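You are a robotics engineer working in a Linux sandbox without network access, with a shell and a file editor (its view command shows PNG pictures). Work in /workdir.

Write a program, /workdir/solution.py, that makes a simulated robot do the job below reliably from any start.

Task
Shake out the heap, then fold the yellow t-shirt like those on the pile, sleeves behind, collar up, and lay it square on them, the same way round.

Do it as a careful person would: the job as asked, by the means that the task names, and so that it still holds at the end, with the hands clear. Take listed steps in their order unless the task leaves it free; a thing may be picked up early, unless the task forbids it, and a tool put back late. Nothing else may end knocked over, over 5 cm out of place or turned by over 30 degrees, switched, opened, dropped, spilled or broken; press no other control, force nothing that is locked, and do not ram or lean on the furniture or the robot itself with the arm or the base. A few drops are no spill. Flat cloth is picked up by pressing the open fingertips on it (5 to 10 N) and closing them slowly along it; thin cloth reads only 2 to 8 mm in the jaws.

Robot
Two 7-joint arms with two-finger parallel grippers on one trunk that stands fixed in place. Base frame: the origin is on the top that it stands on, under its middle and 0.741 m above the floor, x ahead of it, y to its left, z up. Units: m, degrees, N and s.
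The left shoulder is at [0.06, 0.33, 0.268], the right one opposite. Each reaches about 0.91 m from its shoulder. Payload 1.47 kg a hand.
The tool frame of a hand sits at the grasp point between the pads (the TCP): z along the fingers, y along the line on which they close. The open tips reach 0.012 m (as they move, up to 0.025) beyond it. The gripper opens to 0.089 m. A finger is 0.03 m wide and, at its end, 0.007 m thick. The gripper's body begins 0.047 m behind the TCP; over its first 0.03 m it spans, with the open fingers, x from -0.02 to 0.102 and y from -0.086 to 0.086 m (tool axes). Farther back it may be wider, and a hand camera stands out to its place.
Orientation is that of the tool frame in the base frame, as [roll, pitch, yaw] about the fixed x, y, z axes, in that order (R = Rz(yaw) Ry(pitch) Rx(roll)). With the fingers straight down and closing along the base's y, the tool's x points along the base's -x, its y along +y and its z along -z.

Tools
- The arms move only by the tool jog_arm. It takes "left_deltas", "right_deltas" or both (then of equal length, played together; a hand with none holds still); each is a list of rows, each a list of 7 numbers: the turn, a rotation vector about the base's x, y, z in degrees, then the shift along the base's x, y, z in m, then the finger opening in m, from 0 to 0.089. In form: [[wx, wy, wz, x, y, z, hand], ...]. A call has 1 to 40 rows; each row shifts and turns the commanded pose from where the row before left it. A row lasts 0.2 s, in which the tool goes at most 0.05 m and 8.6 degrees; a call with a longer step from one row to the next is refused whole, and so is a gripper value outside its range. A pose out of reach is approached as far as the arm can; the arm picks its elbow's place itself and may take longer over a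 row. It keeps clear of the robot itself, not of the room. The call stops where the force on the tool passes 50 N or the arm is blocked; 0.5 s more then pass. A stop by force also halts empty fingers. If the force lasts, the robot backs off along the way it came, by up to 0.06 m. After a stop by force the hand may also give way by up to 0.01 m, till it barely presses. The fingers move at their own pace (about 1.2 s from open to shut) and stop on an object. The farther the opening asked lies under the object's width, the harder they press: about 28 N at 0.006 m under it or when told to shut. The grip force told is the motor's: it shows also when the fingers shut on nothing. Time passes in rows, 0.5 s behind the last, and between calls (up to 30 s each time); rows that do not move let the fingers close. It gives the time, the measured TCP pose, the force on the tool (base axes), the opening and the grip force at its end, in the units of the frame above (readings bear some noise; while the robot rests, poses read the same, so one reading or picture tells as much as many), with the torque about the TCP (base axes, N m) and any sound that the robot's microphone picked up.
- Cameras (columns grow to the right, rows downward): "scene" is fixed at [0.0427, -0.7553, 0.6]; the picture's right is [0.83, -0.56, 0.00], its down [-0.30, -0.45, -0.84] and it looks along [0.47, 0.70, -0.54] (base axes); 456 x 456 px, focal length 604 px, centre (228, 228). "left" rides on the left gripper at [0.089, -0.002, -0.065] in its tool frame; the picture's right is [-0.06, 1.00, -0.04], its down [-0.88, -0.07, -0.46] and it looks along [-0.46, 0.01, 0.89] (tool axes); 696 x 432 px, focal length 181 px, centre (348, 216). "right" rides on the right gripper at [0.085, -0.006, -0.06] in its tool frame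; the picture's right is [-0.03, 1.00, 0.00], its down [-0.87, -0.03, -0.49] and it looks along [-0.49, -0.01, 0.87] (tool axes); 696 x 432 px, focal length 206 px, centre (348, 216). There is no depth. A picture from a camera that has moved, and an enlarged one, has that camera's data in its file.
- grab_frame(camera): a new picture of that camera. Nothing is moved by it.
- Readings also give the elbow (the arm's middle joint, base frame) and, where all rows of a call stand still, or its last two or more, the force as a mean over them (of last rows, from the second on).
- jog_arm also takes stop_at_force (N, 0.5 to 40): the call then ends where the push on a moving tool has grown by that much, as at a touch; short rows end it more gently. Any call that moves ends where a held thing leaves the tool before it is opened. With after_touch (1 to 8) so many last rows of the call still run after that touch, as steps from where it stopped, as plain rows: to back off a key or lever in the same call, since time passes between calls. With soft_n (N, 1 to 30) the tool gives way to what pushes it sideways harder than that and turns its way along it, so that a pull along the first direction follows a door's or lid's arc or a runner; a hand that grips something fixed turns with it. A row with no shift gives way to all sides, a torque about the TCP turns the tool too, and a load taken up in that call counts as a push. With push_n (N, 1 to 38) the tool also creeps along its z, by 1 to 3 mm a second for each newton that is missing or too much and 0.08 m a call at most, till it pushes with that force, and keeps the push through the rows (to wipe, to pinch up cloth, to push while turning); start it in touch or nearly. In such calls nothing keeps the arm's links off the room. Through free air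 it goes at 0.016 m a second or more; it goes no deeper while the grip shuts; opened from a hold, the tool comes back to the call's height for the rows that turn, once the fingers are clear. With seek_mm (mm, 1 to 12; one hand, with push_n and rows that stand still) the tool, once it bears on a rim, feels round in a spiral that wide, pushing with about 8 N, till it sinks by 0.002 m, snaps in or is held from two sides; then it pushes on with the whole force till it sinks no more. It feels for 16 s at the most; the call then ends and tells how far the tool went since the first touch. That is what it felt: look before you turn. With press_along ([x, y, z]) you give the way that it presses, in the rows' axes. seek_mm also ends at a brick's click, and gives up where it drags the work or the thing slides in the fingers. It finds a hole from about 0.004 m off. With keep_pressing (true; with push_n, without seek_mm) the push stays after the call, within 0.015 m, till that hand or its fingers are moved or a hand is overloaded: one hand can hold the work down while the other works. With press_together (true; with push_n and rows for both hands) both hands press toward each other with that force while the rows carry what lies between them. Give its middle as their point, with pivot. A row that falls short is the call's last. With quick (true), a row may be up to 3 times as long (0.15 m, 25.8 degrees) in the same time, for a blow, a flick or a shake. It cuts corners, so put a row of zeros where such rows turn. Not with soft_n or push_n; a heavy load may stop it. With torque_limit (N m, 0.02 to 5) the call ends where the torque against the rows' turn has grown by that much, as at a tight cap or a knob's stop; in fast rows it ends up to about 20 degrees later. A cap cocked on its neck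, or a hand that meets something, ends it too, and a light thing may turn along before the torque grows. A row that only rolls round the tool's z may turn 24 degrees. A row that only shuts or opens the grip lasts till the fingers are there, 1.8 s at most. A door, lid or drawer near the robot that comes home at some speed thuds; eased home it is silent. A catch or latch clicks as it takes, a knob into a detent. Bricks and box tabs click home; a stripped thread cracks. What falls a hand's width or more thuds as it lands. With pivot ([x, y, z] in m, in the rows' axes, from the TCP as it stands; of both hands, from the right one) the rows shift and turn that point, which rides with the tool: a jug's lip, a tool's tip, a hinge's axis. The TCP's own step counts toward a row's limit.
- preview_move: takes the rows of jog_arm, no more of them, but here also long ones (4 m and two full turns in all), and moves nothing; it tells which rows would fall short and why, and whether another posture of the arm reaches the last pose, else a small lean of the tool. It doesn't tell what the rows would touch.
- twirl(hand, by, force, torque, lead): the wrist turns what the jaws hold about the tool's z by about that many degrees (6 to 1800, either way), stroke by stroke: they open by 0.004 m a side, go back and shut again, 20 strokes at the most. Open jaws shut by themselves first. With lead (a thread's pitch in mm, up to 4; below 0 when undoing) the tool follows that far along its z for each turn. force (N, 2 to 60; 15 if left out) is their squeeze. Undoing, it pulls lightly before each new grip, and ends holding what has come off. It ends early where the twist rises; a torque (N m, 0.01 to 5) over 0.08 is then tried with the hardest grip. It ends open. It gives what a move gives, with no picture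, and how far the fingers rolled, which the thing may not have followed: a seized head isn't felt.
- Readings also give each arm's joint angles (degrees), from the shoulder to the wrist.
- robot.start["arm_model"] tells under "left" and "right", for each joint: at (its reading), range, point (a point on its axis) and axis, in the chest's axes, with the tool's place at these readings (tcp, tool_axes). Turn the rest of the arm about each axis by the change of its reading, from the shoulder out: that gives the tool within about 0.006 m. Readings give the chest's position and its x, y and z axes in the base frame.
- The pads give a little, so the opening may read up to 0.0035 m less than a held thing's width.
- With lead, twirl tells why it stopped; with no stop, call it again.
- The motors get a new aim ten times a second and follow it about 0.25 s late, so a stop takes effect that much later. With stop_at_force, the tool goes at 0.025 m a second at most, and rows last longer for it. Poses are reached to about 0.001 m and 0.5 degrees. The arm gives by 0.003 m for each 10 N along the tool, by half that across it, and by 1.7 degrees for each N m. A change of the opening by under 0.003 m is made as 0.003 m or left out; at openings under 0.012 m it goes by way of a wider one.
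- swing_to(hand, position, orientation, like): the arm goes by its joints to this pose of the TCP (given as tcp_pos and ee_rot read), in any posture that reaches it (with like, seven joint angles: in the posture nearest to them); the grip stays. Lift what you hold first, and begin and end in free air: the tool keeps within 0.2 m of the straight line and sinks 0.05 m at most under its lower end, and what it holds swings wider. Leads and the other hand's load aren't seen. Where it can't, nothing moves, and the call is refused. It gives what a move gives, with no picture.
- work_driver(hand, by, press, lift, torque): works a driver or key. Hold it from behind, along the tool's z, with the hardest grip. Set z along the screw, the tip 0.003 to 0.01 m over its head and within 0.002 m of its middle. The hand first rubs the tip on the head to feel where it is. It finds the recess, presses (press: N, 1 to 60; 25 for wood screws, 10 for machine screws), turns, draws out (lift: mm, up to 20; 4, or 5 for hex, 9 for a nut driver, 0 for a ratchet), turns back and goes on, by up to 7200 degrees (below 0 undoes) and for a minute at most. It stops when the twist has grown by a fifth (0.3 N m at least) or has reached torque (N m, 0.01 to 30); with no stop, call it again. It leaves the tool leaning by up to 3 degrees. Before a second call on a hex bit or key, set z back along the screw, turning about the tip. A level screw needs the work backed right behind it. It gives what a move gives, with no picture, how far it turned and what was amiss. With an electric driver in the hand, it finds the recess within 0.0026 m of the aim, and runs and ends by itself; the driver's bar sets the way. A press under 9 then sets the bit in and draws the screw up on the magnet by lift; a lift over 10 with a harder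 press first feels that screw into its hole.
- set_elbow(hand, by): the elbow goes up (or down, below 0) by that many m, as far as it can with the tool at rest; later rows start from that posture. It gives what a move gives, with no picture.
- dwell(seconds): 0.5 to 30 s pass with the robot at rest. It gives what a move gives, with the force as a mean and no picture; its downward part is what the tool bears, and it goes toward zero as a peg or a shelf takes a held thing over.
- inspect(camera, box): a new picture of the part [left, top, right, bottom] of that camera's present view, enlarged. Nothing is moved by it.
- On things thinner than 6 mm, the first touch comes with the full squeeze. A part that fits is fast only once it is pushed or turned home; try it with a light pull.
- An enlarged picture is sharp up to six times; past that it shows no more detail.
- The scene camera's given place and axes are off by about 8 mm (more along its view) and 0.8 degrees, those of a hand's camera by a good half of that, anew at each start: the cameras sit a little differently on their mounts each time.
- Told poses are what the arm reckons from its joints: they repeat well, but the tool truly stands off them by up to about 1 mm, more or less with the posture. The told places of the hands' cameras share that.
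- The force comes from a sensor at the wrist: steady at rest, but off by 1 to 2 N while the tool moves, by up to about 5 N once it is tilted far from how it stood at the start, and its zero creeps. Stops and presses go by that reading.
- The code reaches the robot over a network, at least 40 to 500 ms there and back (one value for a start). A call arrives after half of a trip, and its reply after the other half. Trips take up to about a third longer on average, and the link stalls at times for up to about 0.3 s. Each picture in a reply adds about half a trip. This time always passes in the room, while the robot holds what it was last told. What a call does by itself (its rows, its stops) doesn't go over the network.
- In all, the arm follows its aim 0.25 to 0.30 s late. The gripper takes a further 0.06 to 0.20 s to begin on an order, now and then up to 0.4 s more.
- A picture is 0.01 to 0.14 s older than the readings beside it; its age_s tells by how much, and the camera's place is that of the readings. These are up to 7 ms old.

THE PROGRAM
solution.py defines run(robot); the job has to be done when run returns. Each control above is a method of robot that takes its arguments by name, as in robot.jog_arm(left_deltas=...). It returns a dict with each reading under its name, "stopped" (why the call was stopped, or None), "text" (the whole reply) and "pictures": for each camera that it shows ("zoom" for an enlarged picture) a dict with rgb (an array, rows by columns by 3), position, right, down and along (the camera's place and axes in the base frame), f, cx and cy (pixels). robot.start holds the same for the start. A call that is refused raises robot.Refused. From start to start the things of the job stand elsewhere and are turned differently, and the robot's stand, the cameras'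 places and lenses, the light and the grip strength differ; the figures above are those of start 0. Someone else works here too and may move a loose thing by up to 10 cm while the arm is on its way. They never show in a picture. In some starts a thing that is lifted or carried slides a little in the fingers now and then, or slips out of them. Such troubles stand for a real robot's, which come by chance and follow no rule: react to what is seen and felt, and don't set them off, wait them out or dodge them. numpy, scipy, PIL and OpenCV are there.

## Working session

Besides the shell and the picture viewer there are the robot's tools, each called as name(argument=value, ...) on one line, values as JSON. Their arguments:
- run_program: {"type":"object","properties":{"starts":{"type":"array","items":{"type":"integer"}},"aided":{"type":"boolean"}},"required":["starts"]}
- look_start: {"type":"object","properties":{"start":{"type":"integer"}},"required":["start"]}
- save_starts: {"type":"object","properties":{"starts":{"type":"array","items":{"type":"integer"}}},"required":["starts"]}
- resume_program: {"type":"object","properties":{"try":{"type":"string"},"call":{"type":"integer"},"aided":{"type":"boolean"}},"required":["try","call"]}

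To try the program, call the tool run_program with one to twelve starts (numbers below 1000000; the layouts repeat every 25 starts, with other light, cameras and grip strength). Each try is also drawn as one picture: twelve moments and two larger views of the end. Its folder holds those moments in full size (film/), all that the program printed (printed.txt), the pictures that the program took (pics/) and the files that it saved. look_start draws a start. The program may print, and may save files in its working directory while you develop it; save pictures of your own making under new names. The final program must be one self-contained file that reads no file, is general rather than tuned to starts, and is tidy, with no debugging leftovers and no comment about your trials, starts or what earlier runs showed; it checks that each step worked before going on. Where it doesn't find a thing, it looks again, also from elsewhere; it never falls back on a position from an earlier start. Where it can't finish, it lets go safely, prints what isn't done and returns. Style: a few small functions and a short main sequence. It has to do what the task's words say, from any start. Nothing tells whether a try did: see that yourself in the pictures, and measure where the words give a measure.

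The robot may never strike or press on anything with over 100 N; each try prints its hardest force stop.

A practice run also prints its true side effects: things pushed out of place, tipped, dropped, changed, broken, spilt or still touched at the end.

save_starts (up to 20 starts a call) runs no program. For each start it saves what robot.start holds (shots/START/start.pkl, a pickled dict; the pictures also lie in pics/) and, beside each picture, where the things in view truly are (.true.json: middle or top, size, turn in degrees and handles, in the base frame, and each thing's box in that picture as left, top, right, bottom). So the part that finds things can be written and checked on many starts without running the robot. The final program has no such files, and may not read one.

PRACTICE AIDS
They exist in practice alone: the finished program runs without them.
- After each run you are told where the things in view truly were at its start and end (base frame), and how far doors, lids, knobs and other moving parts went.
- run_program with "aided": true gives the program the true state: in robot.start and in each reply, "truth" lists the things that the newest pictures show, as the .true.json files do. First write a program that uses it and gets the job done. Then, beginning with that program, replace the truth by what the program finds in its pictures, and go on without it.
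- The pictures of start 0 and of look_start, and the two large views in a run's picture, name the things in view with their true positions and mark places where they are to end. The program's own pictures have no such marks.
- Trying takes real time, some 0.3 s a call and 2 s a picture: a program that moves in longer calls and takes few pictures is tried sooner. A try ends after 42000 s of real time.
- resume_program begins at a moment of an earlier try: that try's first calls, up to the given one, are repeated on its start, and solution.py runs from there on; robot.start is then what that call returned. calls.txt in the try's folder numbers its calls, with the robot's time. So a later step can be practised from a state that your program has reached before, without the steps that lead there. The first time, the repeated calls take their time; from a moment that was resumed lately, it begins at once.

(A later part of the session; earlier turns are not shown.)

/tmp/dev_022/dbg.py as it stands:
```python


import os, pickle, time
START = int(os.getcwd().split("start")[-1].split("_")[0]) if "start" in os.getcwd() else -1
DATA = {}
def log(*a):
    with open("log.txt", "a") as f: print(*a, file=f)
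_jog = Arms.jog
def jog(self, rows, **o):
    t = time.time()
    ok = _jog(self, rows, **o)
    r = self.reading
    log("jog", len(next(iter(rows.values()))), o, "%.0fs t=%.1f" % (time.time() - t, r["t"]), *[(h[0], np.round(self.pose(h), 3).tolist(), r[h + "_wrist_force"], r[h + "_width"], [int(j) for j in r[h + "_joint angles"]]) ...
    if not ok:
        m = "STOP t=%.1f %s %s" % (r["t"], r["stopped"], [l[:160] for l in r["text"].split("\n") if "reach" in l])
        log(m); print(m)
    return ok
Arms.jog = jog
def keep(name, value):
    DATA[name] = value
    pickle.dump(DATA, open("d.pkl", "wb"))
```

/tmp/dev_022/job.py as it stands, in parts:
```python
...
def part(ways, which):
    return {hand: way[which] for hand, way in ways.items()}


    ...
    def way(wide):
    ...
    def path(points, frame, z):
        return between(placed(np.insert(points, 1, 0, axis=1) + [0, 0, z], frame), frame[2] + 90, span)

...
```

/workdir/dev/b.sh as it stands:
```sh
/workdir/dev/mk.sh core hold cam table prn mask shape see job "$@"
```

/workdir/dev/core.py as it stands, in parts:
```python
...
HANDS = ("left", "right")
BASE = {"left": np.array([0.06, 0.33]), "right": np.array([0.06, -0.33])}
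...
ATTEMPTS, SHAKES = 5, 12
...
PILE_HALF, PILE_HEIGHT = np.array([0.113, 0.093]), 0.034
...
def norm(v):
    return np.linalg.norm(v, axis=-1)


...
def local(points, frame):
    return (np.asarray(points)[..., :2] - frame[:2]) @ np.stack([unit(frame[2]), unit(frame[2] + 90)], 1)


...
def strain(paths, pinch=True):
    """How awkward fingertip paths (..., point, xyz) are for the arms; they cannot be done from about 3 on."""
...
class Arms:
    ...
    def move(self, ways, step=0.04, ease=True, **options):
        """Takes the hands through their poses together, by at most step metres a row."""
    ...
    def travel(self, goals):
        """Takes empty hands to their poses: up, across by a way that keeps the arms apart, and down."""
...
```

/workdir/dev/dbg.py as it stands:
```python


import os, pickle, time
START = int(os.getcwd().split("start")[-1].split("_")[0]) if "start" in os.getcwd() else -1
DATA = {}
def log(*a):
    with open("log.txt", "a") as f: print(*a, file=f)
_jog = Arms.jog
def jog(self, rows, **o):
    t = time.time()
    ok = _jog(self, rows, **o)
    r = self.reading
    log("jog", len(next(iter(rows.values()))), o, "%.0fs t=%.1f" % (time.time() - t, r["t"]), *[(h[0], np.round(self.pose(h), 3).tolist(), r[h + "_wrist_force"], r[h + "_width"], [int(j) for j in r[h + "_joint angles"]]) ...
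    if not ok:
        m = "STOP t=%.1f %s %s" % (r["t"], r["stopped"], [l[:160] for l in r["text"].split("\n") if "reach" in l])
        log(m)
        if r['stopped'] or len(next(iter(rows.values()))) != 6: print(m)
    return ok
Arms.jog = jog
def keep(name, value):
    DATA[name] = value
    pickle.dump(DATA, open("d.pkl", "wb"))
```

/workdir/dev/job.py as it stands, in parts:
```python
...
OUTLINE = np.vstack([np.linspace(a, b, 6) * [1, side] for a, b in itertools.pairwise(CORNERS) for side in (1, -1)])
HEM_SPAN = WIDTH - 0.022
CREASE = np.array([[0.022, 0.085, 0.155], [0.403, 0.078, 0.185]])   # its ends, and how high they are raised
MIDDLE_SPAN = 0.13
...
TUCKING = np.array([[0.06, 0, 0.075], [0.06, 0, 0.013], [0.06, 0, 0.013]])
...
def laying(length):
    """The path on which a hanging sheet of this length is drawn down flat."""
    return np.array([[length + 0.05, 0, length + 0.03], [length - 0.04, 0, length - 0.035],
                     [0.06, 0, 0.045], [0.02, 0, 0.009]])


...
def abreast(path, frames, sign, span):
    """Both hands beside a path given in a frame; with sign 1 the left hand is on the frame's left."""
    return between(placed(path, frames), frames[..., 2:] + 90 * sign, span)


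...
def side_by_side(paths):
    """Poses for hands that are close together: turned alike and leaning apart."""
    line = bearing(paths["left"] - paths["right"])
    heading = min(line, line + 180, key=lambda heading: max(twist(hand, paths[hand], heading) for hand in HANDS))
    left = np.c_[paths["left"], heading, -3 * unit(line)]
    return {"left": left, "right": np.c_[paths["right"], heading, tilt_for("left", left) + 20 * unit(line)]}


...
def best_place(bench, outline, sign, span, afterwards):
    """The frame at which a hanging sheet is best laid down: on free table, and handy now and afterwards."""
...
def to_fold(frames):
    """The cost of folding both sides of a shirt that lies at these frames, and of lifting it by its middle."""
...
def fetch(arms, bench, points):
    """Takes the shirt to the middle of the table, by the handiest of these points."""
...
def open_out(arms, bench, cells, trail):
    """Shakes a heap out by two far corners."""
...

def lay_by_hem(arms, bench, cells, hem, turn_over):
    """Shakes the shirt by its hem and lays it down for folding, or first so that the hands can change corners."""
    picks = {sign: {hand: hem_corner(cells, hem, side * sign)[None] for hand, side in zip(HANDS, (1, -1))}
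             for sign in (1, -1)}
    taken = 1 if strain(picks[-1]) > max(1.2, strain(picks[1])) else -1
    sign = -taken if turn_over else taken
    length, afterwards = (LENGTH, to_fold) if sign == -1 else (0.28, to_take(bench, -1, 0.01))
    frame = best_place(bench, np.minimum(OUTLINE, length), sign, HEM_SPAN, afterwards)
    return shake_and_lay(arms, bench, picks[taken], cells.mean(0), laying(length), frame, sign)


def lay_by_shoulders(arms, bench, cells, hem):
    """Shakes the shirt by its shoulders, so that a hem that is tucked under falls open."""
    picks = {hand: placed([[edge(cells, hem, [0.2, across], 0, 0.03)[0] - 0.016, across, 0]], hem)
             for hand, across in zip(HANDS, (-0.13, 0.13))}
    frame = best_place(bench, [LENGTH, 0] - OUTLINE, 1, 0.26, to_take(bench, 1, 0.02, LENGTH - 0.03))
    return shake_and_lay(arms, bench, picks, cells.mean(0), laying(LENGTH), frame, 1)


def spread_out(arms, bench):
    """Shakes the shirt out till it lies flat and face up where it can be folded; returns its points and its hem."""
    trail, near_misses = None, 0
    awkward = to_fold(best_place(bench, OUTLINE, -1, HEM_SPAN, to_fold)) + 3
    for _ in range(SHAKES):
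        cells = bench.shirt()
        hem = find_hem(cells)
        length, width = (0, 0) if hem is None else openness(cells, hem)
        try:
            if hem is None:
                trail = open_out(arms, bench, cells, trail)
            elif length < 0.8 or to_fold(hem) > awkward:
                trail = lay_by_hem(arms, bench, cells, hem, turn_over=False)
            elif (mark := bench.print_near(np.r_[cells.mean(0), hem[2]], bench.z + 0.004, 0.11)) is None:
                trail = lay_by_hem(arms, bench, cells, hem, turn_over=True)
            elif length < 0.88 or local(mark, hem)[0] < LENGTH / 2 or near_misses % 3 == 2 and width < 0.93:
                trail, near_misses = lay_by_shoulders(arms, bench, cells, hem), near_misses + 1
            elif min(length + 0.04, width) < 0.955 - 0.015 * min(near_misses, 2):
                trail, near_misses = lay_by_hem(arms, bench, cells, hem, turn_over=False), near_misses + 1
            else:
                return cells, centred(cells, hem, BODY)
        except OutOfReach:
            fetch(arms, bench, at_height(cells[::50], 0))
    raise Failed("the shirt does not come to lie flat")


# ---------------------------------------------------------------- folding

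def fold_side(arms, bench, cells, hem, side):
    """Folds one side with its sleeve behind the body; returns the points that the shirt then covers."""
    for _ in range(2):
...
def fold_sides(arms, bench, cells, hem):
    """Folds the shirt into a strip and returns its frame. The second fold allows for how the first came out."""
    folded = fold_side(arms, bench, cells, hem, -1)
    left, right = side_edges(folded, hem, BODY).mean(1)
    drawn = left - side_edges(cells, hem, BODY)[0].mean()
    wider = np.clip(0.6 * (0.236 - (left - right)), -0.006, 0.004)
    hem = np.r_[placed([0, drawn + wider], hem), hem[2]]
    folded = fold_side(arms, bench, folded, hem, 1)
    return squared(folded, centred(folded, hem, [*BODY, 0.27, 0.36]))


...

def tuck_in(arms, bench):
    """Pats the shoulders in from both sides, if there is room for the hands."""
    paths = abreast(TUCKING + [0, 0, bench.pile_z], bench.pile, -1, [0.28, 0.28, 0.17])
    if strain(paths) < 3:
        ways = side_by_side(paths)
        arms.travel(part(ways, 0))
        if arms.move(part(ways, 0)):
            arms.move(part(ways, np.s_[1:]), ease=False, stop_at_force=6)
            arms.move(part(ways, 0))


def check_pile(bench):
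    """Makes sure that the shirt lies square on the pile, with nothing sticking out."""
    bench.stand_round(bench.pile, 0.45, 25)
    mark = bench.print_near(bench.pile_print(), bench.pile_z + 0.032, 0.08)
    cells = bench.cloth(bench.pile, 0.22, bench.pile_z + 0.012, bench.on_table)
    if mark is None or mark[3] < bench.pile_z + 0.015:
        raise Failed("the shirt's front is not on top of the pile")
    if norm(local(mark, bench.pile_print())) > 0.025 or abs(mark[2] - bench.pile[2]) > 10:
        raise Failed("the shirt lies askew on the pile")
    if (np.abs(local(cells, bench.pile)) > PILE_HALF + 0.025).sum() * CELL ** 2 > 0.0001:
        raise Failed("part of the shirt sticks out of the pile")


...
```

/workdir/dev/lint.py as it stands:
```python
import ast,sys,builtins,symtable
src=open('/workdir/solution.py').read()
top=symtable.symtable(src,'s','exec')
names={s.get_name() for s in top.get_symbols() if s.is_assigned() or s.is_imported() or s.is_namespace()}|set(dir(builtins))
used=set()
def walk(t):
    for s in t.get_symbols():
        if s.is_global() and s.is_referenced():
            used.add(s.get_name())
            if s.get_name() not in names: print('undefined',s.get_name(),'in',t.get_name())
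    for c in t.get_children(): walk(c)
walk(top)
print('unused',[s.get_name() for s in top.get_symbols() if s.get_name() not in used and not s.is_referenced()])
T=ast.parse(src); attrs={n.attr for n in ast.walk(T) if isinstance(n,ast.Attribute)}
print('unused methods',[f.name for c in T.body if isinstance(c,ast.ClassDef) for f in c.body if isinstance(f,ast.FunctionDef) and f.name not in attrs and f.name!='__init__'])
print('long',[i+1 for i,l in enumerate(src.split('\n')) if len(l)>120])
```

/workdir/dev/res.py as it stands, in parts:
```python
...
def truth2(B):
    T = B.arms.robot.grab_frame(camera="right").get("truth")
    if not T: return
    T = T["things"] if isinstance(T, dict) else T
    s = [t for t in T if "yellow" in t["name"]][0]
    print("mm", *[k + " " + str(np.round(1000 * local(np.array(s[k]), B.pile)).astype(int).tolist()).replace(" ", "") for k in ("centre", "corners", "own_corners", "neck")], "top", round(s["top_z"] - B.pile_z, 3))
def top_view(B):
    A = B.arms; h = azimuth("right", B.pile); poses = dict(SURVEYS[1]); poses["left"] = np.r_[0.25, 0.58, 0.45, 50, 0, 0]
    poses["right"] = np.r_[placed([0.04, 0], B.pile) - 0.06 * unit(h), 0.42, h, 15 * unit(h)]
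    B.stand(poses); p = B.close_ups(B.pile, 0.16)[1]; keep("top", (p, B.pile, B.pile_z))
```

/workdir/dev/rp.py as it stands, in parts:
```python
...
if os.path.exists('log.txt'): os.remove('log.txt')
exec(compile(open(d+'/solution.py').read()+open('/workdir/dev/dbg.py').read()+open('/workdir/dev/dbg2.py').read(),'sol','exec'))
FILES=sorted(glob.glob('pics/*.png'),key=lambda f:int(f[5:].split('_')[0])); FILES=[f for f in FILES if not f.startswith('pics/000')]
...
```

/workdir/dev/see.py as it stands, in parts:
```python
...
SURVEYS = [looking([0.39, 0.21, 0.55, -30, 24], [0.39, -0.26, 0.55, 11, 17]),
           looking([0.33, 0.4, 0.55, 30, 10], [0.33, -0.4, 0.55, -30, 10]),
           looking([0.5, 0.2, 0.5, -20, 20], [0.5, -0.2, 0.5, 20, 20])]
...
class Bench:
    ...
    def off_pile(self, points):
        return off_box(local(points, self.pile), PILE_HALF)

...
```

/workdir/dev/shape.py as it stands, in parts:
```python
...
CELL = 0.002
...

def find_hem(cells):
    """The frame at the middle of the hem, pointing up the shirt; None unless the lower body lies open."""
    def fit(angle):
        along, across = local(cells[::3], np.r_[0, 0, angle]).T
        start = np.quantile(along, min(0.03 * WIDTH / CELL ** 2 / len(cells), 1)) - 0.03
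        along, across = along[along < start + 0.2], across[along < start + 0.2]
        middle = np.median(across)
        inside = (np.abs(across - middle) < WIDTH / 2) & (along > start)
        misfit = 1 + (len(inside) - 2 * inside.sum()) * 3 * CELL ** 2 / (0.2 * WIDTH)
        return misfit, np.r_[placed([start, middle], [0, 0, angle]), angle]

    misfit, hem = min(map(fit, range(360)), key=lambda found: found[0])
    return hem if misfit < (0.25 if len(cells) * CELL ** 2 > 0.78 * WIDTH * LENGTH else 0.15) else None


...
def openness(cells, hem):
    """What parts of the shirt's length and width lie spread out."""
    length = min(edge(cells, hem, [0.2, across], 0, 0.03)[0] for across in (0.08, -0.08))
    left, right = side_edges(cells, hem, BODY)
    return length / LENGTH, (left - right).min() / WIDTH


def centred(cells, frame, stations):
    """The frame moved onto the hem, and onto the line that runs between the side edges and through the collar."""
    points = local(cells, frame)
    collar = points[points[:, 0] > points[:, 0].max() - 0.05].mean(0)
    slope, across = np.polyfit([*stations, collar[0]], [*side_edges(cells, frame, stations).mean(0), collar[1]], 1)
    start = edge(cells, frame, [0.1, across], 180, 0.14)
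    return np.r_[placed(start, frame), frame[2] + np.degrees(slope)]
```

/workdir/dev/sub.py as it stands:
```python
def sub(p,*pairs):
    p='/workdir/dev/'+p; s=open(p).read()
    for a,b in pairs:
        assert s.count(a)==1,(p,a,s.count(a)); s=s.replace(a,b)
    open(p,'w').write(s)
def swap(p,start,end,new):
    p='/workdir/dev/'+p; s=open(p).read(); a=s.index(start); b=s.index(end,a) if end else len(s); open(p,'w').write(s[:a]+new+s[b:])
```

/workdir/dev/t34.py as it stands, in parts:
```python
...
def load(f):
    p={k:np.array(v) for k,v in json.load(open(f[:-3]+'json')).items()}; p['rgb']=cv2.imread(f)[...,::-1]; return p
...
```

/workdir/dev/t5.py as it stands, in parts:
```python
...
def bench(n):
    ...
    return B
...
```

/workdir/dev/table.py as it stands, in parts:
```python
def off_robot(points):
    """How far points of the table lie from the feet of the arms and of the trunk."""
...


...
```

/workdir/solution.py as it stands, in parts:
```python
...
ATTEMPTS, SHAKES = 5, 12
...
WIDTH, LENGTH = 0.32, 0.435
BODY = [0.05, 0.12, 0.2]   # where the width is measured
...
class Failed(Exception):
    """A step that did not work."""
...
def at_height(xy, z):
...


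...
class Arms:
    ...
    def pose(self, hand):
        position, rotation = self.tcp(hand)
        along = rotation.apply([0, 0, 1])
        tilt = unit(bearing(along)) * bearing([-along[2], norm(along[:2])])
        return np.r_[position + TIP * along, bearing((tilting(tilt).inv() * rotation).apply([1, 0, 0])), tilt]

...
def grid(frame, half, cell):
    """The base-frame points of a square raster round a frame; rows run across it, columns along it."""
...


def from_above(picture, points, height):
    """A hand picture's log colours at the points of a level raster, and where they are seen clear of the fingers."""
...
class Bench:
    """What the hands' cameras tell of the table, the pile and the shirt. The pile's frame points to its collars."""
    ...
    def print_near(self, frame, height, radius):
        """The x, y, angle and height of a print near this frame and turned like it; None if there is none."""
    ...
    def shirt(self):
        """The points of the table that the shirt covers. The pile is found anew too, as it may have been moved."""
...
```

View /tmp/a.png

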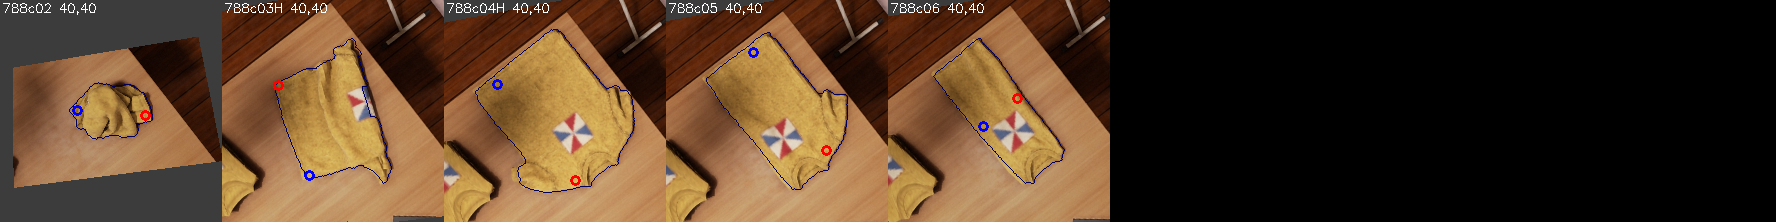

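```bash
cd /workdir; python3 dev/rp.py 058_start778 14; grep -h "^## step\|^## find_hem\|FAILED\|^## print_near\|^## mount" runs/058_start778/log.txt | cut -c1-150 | head -24; python3 - <<'E'
import cv2,glob,numpy as np
ims=[cv2.resize(cv2.imread(sorted(glob.glob(f'/workdir/runs/058_start{n}/v_c*.png'))[-1]),(900,450)) for n in (788,778)]
cv2.imwrite('/tmp/a.png',np.hstack(ims))
E
```

```text
end t=0 ([-0.002, 0.0], -3.9, 0.032) [-0.123 -0.137] [0.11  0.106]
out of step pics/181_left.png
OVER
## print_near [0.266, 0.209, 22.417, 0.042] 0
## mount_errors 6 [[-0.004, 0.004, 0.005, 0.001, -0.003, 0.001], [-0.003, 0.004, 0.007, -0.0, -0.015, 0.005]] 0.037
## print_near [0.265, 0.218, 202.005, 0.048] 0.037
## find_hem None
## step open_out {}
## print_near [0.265, 0.218, 202.031, 0.048] 0.037
## find_hem [0.419, 0.058, 278.0] [[0.155, 0.154, 0.171], [-0.159, -0.16, -0.172]] [0.27, 0.276]
## step lay_by_hem {'turn_over': False}
## print_near [0.265, 0.218, 202.029, 0.047] 0.037
## find_hem [0.575, -0.237, 148.0] [[0.156, 0.157, 0.158], [-0.161, -0.159, -0.158]] [0.414, 0.422]
## print_near [0.335, -0.088, 146.559, 0.013] 0.037
## step fold_side {}
## print_near [0.265, 0.218, 202.075, 0.048] 0.037
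## step fold_side {}
## print_near [0.265, 0.218, 202.112, 0.048] 0.037
## step lay_on_pile {}
## print_near [0.267, 0.218, 198.227, 0.069] 0.037
```

View /tmp/a.png

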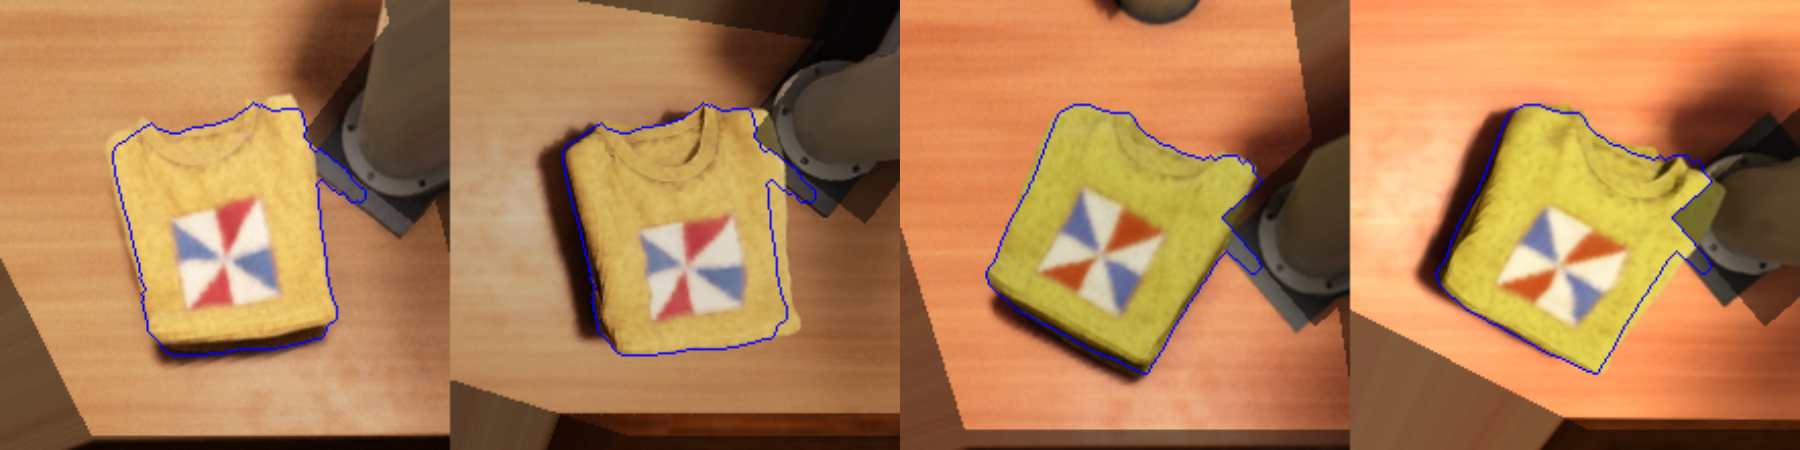

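```bash
cd /workdir; cat > /tmp/e.py <<'E'
import sys; sys.path.insert(0,'/workdir/dev')
from sub import *
sub('job.py',("""    if (np.abs(local(cells, bench.pile)) > PILE_HALF + 0.025).sum() * CELL ** 2 > 0.0001:""",
"""    if ((bench.off_pile(cells) > 0.025) & (off_robot(cells) > 0.04)).sum() * CELL ** 2 > 0.0001:"""))
sub('rp.py',("open('/workdir/dev/dbg.py').read()","open('/workdir/dev/dbg.py').read().replace('keep(\"end\"','#')"))
E
python3 /tmp/e.py; (python3 dev/rp.py 058_start778 200 > /tmp/o1 2>&1 &  python3 dev/rp.py 058_start788 200 > /tmp/o2 2>&1; wait); cat /tmp/o1 /tmp/o2
```

```text
end t=0 ([-0.002, 0.0], -3.9, 0.032) [-0.123 -0.137] [0.11  0.106]
out of step pics/181_left.png
OVER
end t=0 ([0.003, -0.0], 1.1, 0.036) [-0.126 -0.14 ] [0.113 0.098]
out of step pics/175_left.png
OVER
```

```bash
cd /workdir; sed -i "s|open('/workdir/dev/dbg2.py').read()|open('/workdir/dev/dbg2.py').read().replace('keep(\"end\"','#')|" dev/rp.py; (python3 dev/rp.py 058_start778 200 > /tmp/o1 2>&1 &  python3 dev/rp.py 058_start788 200 > /tmp/o2 2>&1; wait); cat /tmp/o1 /tmp/o2; for n in 778 788; do grep -h "^## step\|FAILED" runs/058_start$n/log.txt | sed 's/## step //; s/{.turn_over.: //; s/[{}]//g; s/False//; s/lay_by_//' | tr '\n' ' '; echo; done
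```

```text
end t=0 ([-0.002, 0.0], -3.9, 0.032) [-0.123 -0.137] [0.11  0.106]
FAILED t=0 part of the shirt sticks out of the pile
FAILED t=0 the shirt does not come to lie flat
FAILED t=0 the shirt does not come to lie flat
end t=0 ([0.01, 0.014], 3.5, 0.038) [-0.123 -0.102] [0.111 0.122]
end t=0 ([0.003, -0.0], 1.1, 0.036) [-0.126 -0.14 ] [0.113 0.098]
FAILED t=0 part of the shirt sticks out of the pile
end t=0 ([0.005, 0.003], 0.1, 0.031) [-0.128 -0.131] [0.115 0.108]
FAILED t=0 part of the shirt sticks out of the pile
end t=0 ([0.002, -0.005], -1.2, 0.034) [-0.128 -0.141] [0.109 0.094]
FAILED t=0 part of the shirt sticks out of the pile
end t=0 ([0.0, -0.002], -2.1, 0.034) [-0.13  -0.136] [0.105 0.098]
FAILED t=0 part of the shirt sticks out of the pile
FAILED t=0 the shirt does not come to lie flat
The shirt is not folded and on the pile: the shirt does not come to lie flat
open_out  hem  fold_side  fold_side  lay_on_pile  ## FAILED part of the shirt sticks out of the pile fetch  open_out  open_out  open_out  open_out  open_out  open_out  hem  hem  hem  hem  hem True hem  ## FAILED the shirt does not come to lie flat hem  hem  hem  hem  hem  hem  hem  hem  hem  hem  hem  hem  ## FAILED the shirt does not come to lie flat hem  hem  hem  hem  shoulders  fold_side  fold_side  lay_on_pile  
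open_out  hem  fold_side  fold_side  lay_on_pile  ## FAILED part of the shirt sticks out of the pile fetch  open_out  open_out  open_out  open_out  hem  fetch  open_out  open_out  hem  hem  fold_side  fold_side  lay_on_pile  ## FAILED part of the shirt sticks out of the pile fetch  open_out  open_out  hem  hem  fold_side  fold_side  lay_on_pile  ## FAILED part of the shirt sticks out of the pile fetch  open_out  open_out  hem  hem  fold_side  fold_side  lay_on_pile  ## FAILED part of the shirt sticks out of the pile fetch  open_out  open_out  open_out  open_out  open_out  hem  hem  hem  hem  hem  hem  hem  ## FAILED the shirt does not come to lie flat 
```

```bash
cd /workdir; python3 dev/w.py 180 10 058_start778:5:35 058_start788:-10; grep -h "^## find_hem" runs/058_start778/log.txt | grep -v None | cut -c13-130 | sed -n '2,9p;20,30p'
```

```text
[0.575, -0.237, 148.0] [[0.156, 0.157, 0.158], [-0.161, -0.159, -0.158]] [0.414, 0.422]
[0.249, -0.178, 34.0] [[0.139, 0.152, 0.161], [-0.136, -0.146, -0.154]] [0.41, 0.398]
[0.49, -0.003, 210.0] [[0.157, 0.141, 0.167], [-0.143, -0.158, -0.173]] [0.322, 0.28]
[0.561, -0.227, 147.0] [[0.161, 0.172, 0.196], [-0.16, -0.171, -0.182]] [0.388, 0.264]
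[0.551, -0.02, 229.0] [[0.139, 0.147, 0.148], [-0.138, -0.138, -0.153]] [0.356, 0.385]
[0.561, -0.236, 149.0] [[0.142, 0.155, 0.159], [-0.149, -0.152, -0.153]] [0.419, 0.407]
[0.481, 0.014, 215.0] [[0.151, 0.147, 0.148], [-0.139, -0.153, -0.166]] [0.312, 0.275]
[0.552, -0.221, 148.0] [[0.147, 0.154, 0.162], [-0.147, -0.158, -0.171]] [0.374, 0.282]
[0.568, -0.231, 150.0] [[0.154, 0.168, 0.179], [-0.159, -0.164, -0.164]] [0.386, 0.295]
[0.57, -0.235, 149.0] [[0.154, 0.169, 0.185], [-0.162, -0.168, -0.163]] [0.381, 0.301]
[0.519, -0.008, 239.0] [[0.154, 0.154, 0.149], [-0.142, -0.158, -0.157]] [0.336, 0.382]
[0.571, -0.245, 149.0] [[0.145, 0.152, 0.153], [-0.147, -0.15, -0.152]] [0.406, 0.402]
[0.574, -0.231, 153.0] [[0.146, 0.153, 0.155], [-0.148, -0.149, -0.15]] [0.418, 0.415]
[0.57, -0.229, 151.0] [[0.146, 0.153, 0.149], [-0.147, -0.15, -0.154]] [0.411, 0.416]
[0.554, -0.003, 203.0] [[0.155, 0.158, 0.163], [-0.155, -0.157, -0.159]] [0.405, 0.395]
```

View /tmp/a.png

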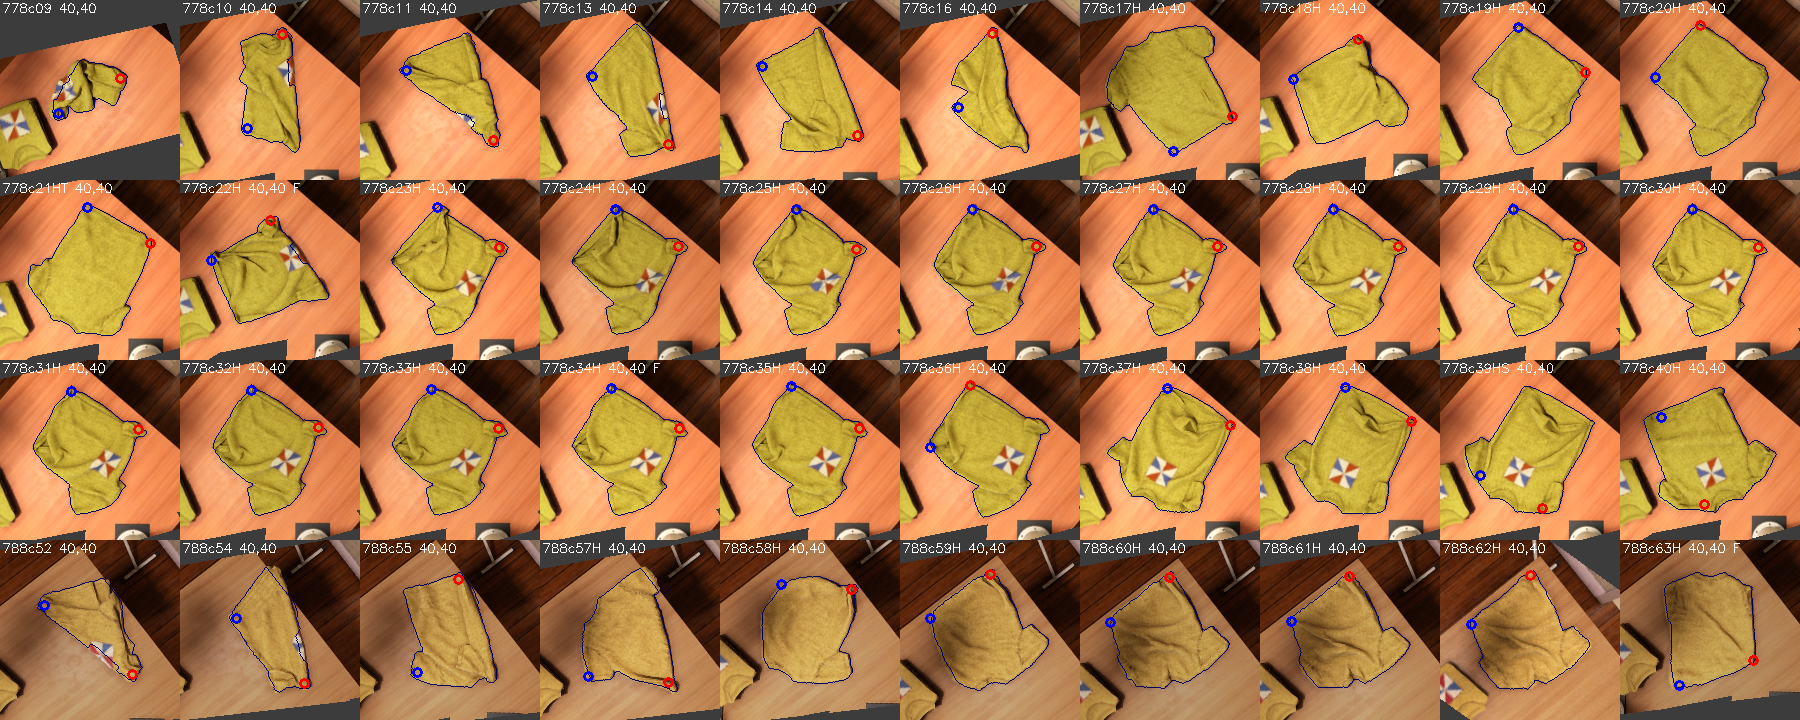

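```bash
cd /workdir; cat > /tmp/e.py <<'E'
import sys; sys.path.insert(0,'/workdir/dev')
from sub import *
sub('shape.py',("def find_hem(cells):","def find_hem(cells, angles=range(360)):"),("map(fit, range(360))","map(fit, angles)"),
('''def centred(''','''def hem_again(cells, trail, length):
    """The hem of a shirt laid by an edge taken for it: that edge, unless the shirt falls well short of the length."""
    hem = find_hem(cells, trail + np.arange(-45, 45))
    if hem is None or openness(cells, hem)[0] < 0.8 * length / LENGTH:
        return find_hem(cells, trail + np.arange(45, 315))
    return hem


def centred('''))
sub('job.py',
('''    """Shakes the shirt by its hem and lays it down for folding, or first so that the hands can change corners."""
''','''    """Shakes the shirt by its hem and lays it down for folding, or first so that the hands can change corners.

    Returns the bearing and the length of its trail."""
'''),
("cells.mean(0), laying(length), frame, sign)\n","cells.mean(0), laying(length), frame, sign), length\n"))
swap('job.py','def spread_out','# ---------------------------------------------------------------- folding','''def spread_out(arms, bench):
    """Shakes the shirt out till it lies flat and face up where it can be folded; returns its points and its hem."""
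    trail, from_hem, near_misses = None, None, 0
    awkward = to_fold(best_place(bench, OUTLINE, -1, HEM_SPAN, to_fold)) + 3
    for _ in range(SHAKES):
        cells = bench.shirt()
        hem = hem_again(cells, trail, from_hem) if from_hem else find_hem(cells)
        length, width = (0, 0) if hem is None else openness(cells, hem)
        from_hem = None
        try:
            if hem is None:
                trail = open_out(arms, bench, cells, trail)
            elif length < 0.8 or to_fold(hem) > awkward:
                trail, from_hem = lay_by_hem(arms, bench, cells, hem)
            elif (mark := bench.print_near(np.r_[cells.mean(0), hem[2]], bench.z + 0.004, 0.11)) is None:
                trail, from_hem = lay_by_hem(arms, bench, cells, hem, turn_over=True)
            elif length < 0.88 or local(mark, hem)[0] < LENGTH / 2 or near_misses % 3 == 2 and width < 0.93:
                near_misses += 1
                trail = lay_by_shoulders(arms, bench, cells, hem)
            elif min(length + 0.04, width) < 0.955 - 0.015 * min(near_misses, 2):
                near_misses += 1
                trail, from_hem = lay_by_hem(arms, bench, cells, hem)
            else:
                return cells, centred(cells, hem, BODY)
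        except OutOfReach:
            fetch(arms, bench, at_height(cells[::50], 0))
    raise Failed("the shirt does not come to lie flat")


''')
sub('job.py',("def lay_by_hem(arms, bench, cells, hem, turn_over):","def lay_by_hem(arms, bench, cells, hem, turn_over=False):"))
E
python3 /tmp/e.py; dev/b.sh; python3 dev/lint.py; python3 dev/smoke.py 047_start552 | tail -1; cat > /tmp/t.py <<'E'
import sys,glob,re,pickle; sys.path.insert(0,'/workdir')
import os; os.chdir('/tmp')
from solution import *
R=[]
for d in sorted(glob.glob('/workdir/runs/0[45]*/d.pkl')):
    d=d[:-6]; D=pickle.load(open(d+'/d.pkl','rb')).get('bench')
    if not D or 'half' not in D or d[-8:-3]!='start' or int(d.split('/')[-1][:3])<47: continue
    B=Bench.__new__(Bench); vars(B).update(D)
    for c in sorted(glob.glob(d+'/c??.pkl'))[5:]:
        P,_,z,_,cells=pickle.load(open(c,'rb'))
        if z>B.pile_z+.005: R.append((round(float(np.sort(B.off_pile(cells[off_robot(cells)>.04]))[-25]*1000)),d[-12:-9]+':'+d[-3:]))
print(len(R),sorted(R)[-14:])
d='/workdir/runs/058_start778'
for c,t,l in (('c18',120,.28),('c19',150,.435),('c22',120,.28),('c23',150,.435),('c26',150,.435)): print(c,hem_again(pickle.load(open(f'{d}/{c}.pkl','rb'))[4]*1.,t+180*(l<.3),l))
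d='/workdir/runs/058_start788'
for c,t,l in (('c58',217,.435),('c59',217,.435),('c60',217,.435)): print(c,hem_again(pickle.load(open(f'{d}/{c}.pkl','rb'))[4]*1.,t,l))
E
python3 /tmp/t.py;  grep -h "^## find_hem" runs/058_start788/log.txt | tail -7 | cut -c13-130
```

```text
unused ['run']
unused methods []
long []
smoke done [5]
64 [(13, '058:788'), (14, '058:788'), (16, '052:715'), (16, '052:719'), (18, '050:575'), (18, '054:718'), (20, '048:577'), (21, '050:585'), (21, '050:598'), (23, '050:582'), (25, '058:778'), (27, '051:652'), (29, '050:583'), (77, '051:652')]
c18 [3.11776051e-01 6.67751901e-02 2.89000000e+02]
c19 [ 5.51559595e-01 -2.71395112e-02  2.27000000e+02]
c22 [3.03528407e-01 6.71670297e-02 2.93000000e+02]
c23 [ 5.29390696e-01 -2.71072922e-02  2.28000000e+02]
c26 [ 5.16957416e-01 -2.97179020e-02  2.37000000e+02]
c58 [ 2.38050576e-01 -2.88019756e-02  3.54000000e+02]
c59 [4.23674741e-01 1.23213273e-01 2.93000000e+02]
c60 [4.28405321e-01 1.35808172e-01 2.91000000e+02]
[0.279, -0.082, 355.0] [[0.153, 0.169, 0.158], [-0.167, -0.149, -0.122]] [0.333, 0.334]
[0.587, -0.063, 176.0] [[0.153, 0.155, 0.127], [-0.13, -0.173, -0.17]] [0.364, 0.34]
[0.63, 0.079, 216.0] [[0.156, 0.152, 0.134], [-0.14, -0.161, -0.175]] [0.365, 0.339]
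[0.627, 0.084, 216.0] [[0.158, 0.153, 0.138], [-0.139, -0.165, -0.19]] [0.356, 0.318]
[0.626, 0.081, 216.0] [[0.159, 0.151, 0.136], [-0.137, -0.161, -0.188]] [0.358, 0.319]
[0.617, 0.09, 217.0] [[0.163, 0.153, 0.134], [-0.141, -0.159, -0.193]] [0.359, 0.321]
[0.202, -0.077, 16.0] [[0.165, 0.15, 0.125], [-0.147, -0.162, -0.179]] [0.376, 0.357]
```

```bash
cd /workdir; cat dev/e3.py; python3 dev/e3.py 300 6 056
```

```text
# e3.py size cols glob... : top views; guides at +-.082/.107 across, +-.1145 along
import sys; sys.path.insert(0,'/workdir')
import os,pickle,glob; os.chdir('/tmp')
from solution import *
S,cols=int(sys.argv[1]),int(sys.argv[2]); ims=[]
for g in sys.argv[3:]:
  for d in sorted(glob.glob(f'/workdir/runs/{g}*')):
    D=pickle.load(open(d+'/d.pkl','rb'))
    if 'top' not in D: continue
    for p,pile,z in D.get('tops',[D['top']]):
      c,_=from_above(p,grid(pile,.14,.28/(S-1)),z+.022); im=np.clip(np.exp(c)-12,0,255).astype(np.uint8)[...,::-1].copy()
      for s in (1,-1):
          for a in (.082,.107): im[int((.14+s*a)/.28*S),::5]=(255,0,0)
          im[::5,int((.14+s*.1145)/.28*S)]=(255,0,0)
      im=np.ascontiguousarray(np.rot90(im[::-1])); cv2.putText(im,d[-3:],(3,14),0,.5,(255,255,255)); ims.append(im)
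while len(ims)%cols: ims.append(0*ims[0])
cv2.imwrite('/tmp/a.png',np.vstack([np.hstack(ims[i:i+cols]) for i in range(0,len(ims),cols)]))
```

View /tmp/a.png

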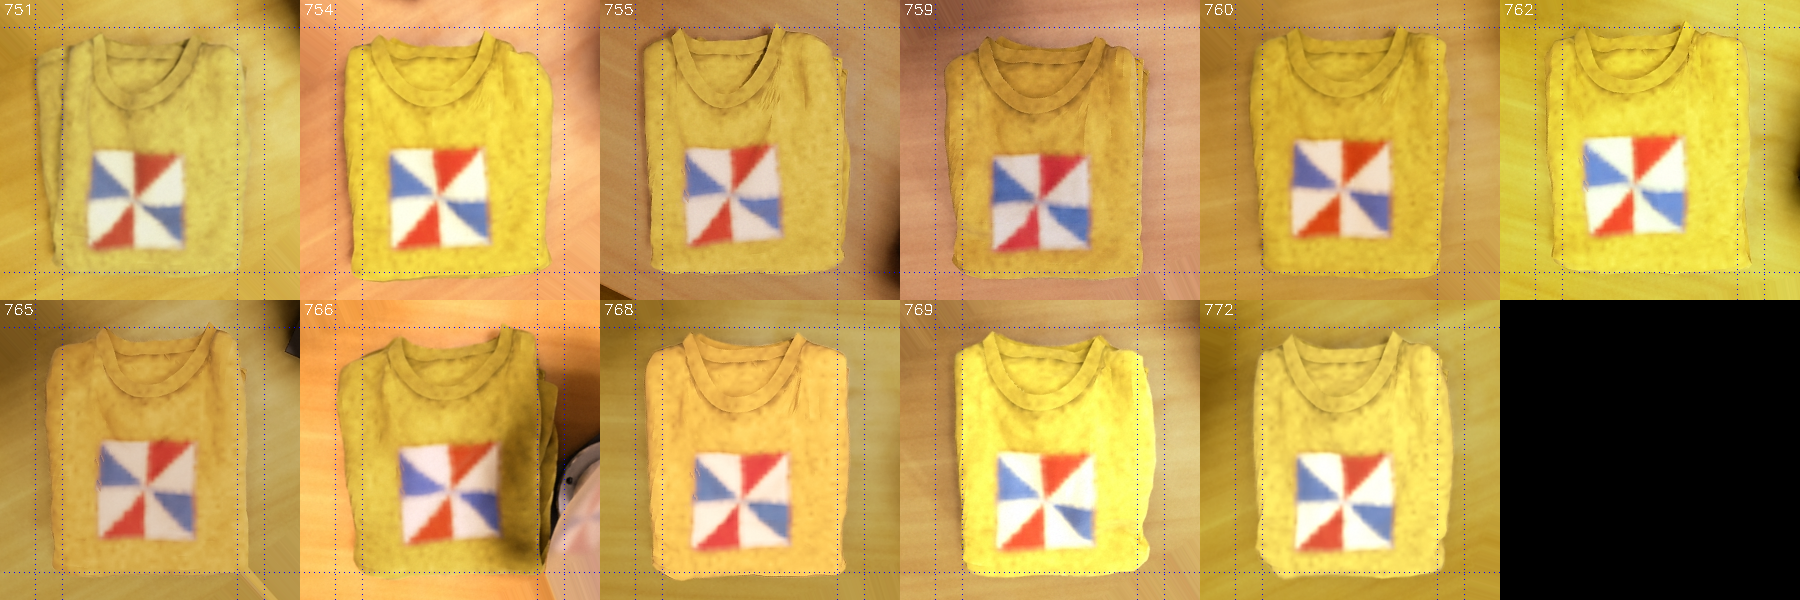

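```bash
cd /workdir; for n in 782 791 779 780 775 786 777 781 795 798; do echo $n; done | xargs -P2 -I{} sh -c 'echo {} $(python3 dev/rp.py 058_start{} 40 2>&1 | tail -2)'; cat > dev/e4.py <<'E'
# e4.py size cols glob... : the final check's close-ups, each half from the camera on that side; guides at +-.082/.107 across
import sys; sys.path.insert(0,'/workdir')
import os,pickle,glob; os.chdir('/tmp')
from solution import *
S,cols=int(sys.argv[1]),int(sys.argv[2]); ims=[]
for g in sys.argv[3:]:
  for d in sorted(glob.glob(f'/workdir/runs/{g}*')):
    D=pickle.load(open(d+'/d.pkl','rb'))['bench']; pile,z=D['pile'],D['pile_z']
    for f in sorted(glob.glob(d+'/c??.pkl'))[4:]:
      P,_,h,_,cells=pickle.load(open(f,'rb'))
      if h<z+.005: continue
      p=min(P,key=lambda p:abs(local(p['position'],pile)[1]))
      c,_=from_above(p,grid(pile,.14,.28/(S-1)),z+.02); im=np.clip(np.exp(c)-12,0,255).astype(np.uint8)[...,::-1].copy()
      for s in (1,-1):
          for a in (.082,.107): im[int((.14+s*a)/.28*S),::5]=(255,0,0)
          im[::5,int((.14+s*.1145)/.28*S)]=(255,0,0)
      im=np.ascontiguousarray(np.rot90(im[::-1])); cv2.putText(im,d[-3:],(3,14),0,.5,(255,255,255)); ims.append(im)
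while len(ims)%cols: ims.append(0*ims[0])
cv2.imwrite('/tmp/a.png',np.vstack([np.hstack(ims[i:i+cols]) for i in range(0,len(ims),cols)]))
E
python3 dev/e4.py 230 8 058
```

```text
791 end t=0 ([0.001, 0.012], -1.1, 0.036) [-0.118 -0.105] [0.116 0.102]
782 end t=0 ([0.005, -0.005], -0.5, 0.036) [-0.121 -0.093] [0.114 0.097]
779 end t=0 ([0.006, 0.006], 0.3, 0.038) [-0.122 -0.101] [0.119 0.106]
780 end t=0 ([-0.001, 0.0], 0.5, 0.038) [-0.128 -0.09 ] [0.104 0.097]
775 end t=0 ([0.003, 0.004], 1.2, 0.032) [-0.117 -0.099] [0.123 0.098]
786 end t=0 ([-0.003, -0.001], -0.7, 0.037) [-0.122 -0.106] [0.108 0.098]
777 end t=0 ([0.009, -0.004], -2.8, 0.034) [-0.114 -0.095] [0.113 0.091]
781 end t=0 ([-0.002, -0.007], -0.8, 0.031) [-0.123 -0.101] [0.109 0.102]
795 end t=0 ([-0.002, 0.007], -0.4, 0.028) [-0.118 -0.109] [0.109 0.096]
798 end t=0 ([0.002, -0.0], -0.6, 0.035) [-0.122 -0.086] [0.106 0.102]
```

View /tmp/a.png

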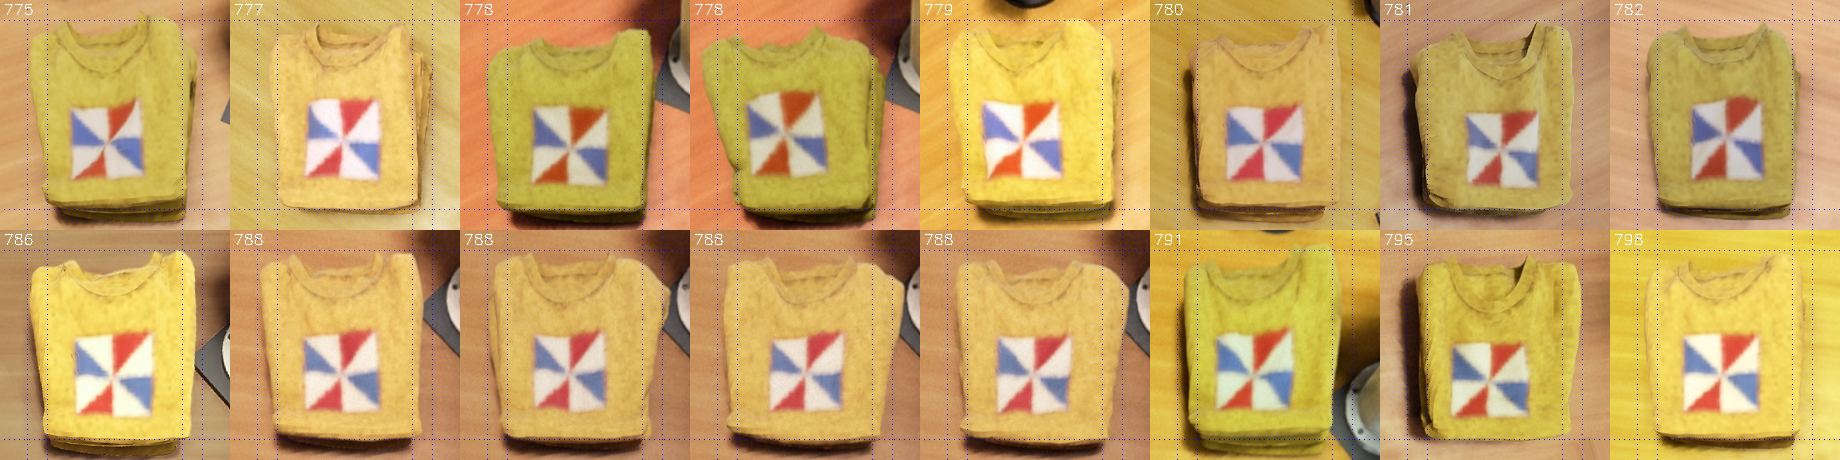

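```bash
cd /workdir; cat > /tmp/e.py <<'E'
import sys; sys.path.insert(0,'/workdir/dev')
from sub import *
swap('job.py','def tuck_in','def check_pile','''def tuck_in(arms, bench):
    """Pats the shoulders in, from the sides on which there is room for a hand."""
    ways = side_by_side(abreast(TUCKING + [0, 0, bench.pile_z], bench.pile, -1, [0.28, 0.28, 0.17]))
    ways = {hand: way for hand, way in ways.items() if norm(way[0, :2] - BASE[hand]) > 0.125}
    if len(ways) == 1:
        ways = {hand: way * [1, 1, 1, 1, 0, 0] for hand, way in ways.items()}
    if strain(part(ways, np.s_[:, :3])) < 3:
        arms.travel({**SURVEYS[1], **part(ways, 0)})
        if arms.move(part(ways, 0)):
            arms.move(part(ways, np.s_[1:]), ease=False, stop_at_force=6)
            arms.move(part(ways, 0))


''')
sub('job.py',("[[0.022, 0.085, 0.155], [0.403, 0.078, 0.185]]","[[0.022, 0.084, 0.155], [0.403, 0.076, 0.185]]"),
("np.clip(0.6 * (0.236 - (left - right)), -0.006, 0.004)","np.clip(0.6 * (0.237 - (left - right)), -0.005, 0.005)"))
E
python3 /tmp/e.py; cat > dev/x15.py <<'E'
LIMIT = 420; ATTEMPTS = 1
_t = tuck_in
def tuck_in(arms, B):
    top_view(B); first = DATA["top"]; truth2(B)
    arms.opening.update(dict.fromkeys(HANDS, 0.035))
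    _t(arms, B)
    top_view(B); truth2(B); keep("tops", [first, DATA["top"]])
E
dev/b.sh; python3 dev/smoke.py 058_start775 | tail -1; dev/b.sh dbg dbg2 res x15; python3 dev/smoke.py 058_start775 | tail -1
```

```text
smoke done [5]Traceback (most recent call last):
  File "/workdir/dev/smoke.py", line 41, in <module>
    run(R()); print('smoke done',N)
    ~~~^^^^^
  File "/workdir/solution.py", line 1191, in run
    try: _run(robot)
         ~~~~^^^^^^^
  File "/workdir/solution.py", line 1093, in run
    cells, hem = spread_out(arms, bench)
                 ~~~~~~~~~~^^^^^^^^^^^^^
  File "/workdir/solution.py", line 973, in spread_out
    hem = hem_again(cells, trail, from_hem) if from_hem else find_hem(cells)
          ~~~~~~~~~^^^^^^^^^^^^^^^^^^^^^^^^
  File "/workdir/solution.py", line 567, in hem_again
    hem = find_hem(cells, trail + np.arange(-45, 45))
  File "/workdir/solution.py", line 1145, in g
    r = f(*a, **k); note(name, *show(r, *a)); return r
                                ~~~~^^^^^^^
TypeError: <lambda>() takes 2 positional arguments but 3 were given
```

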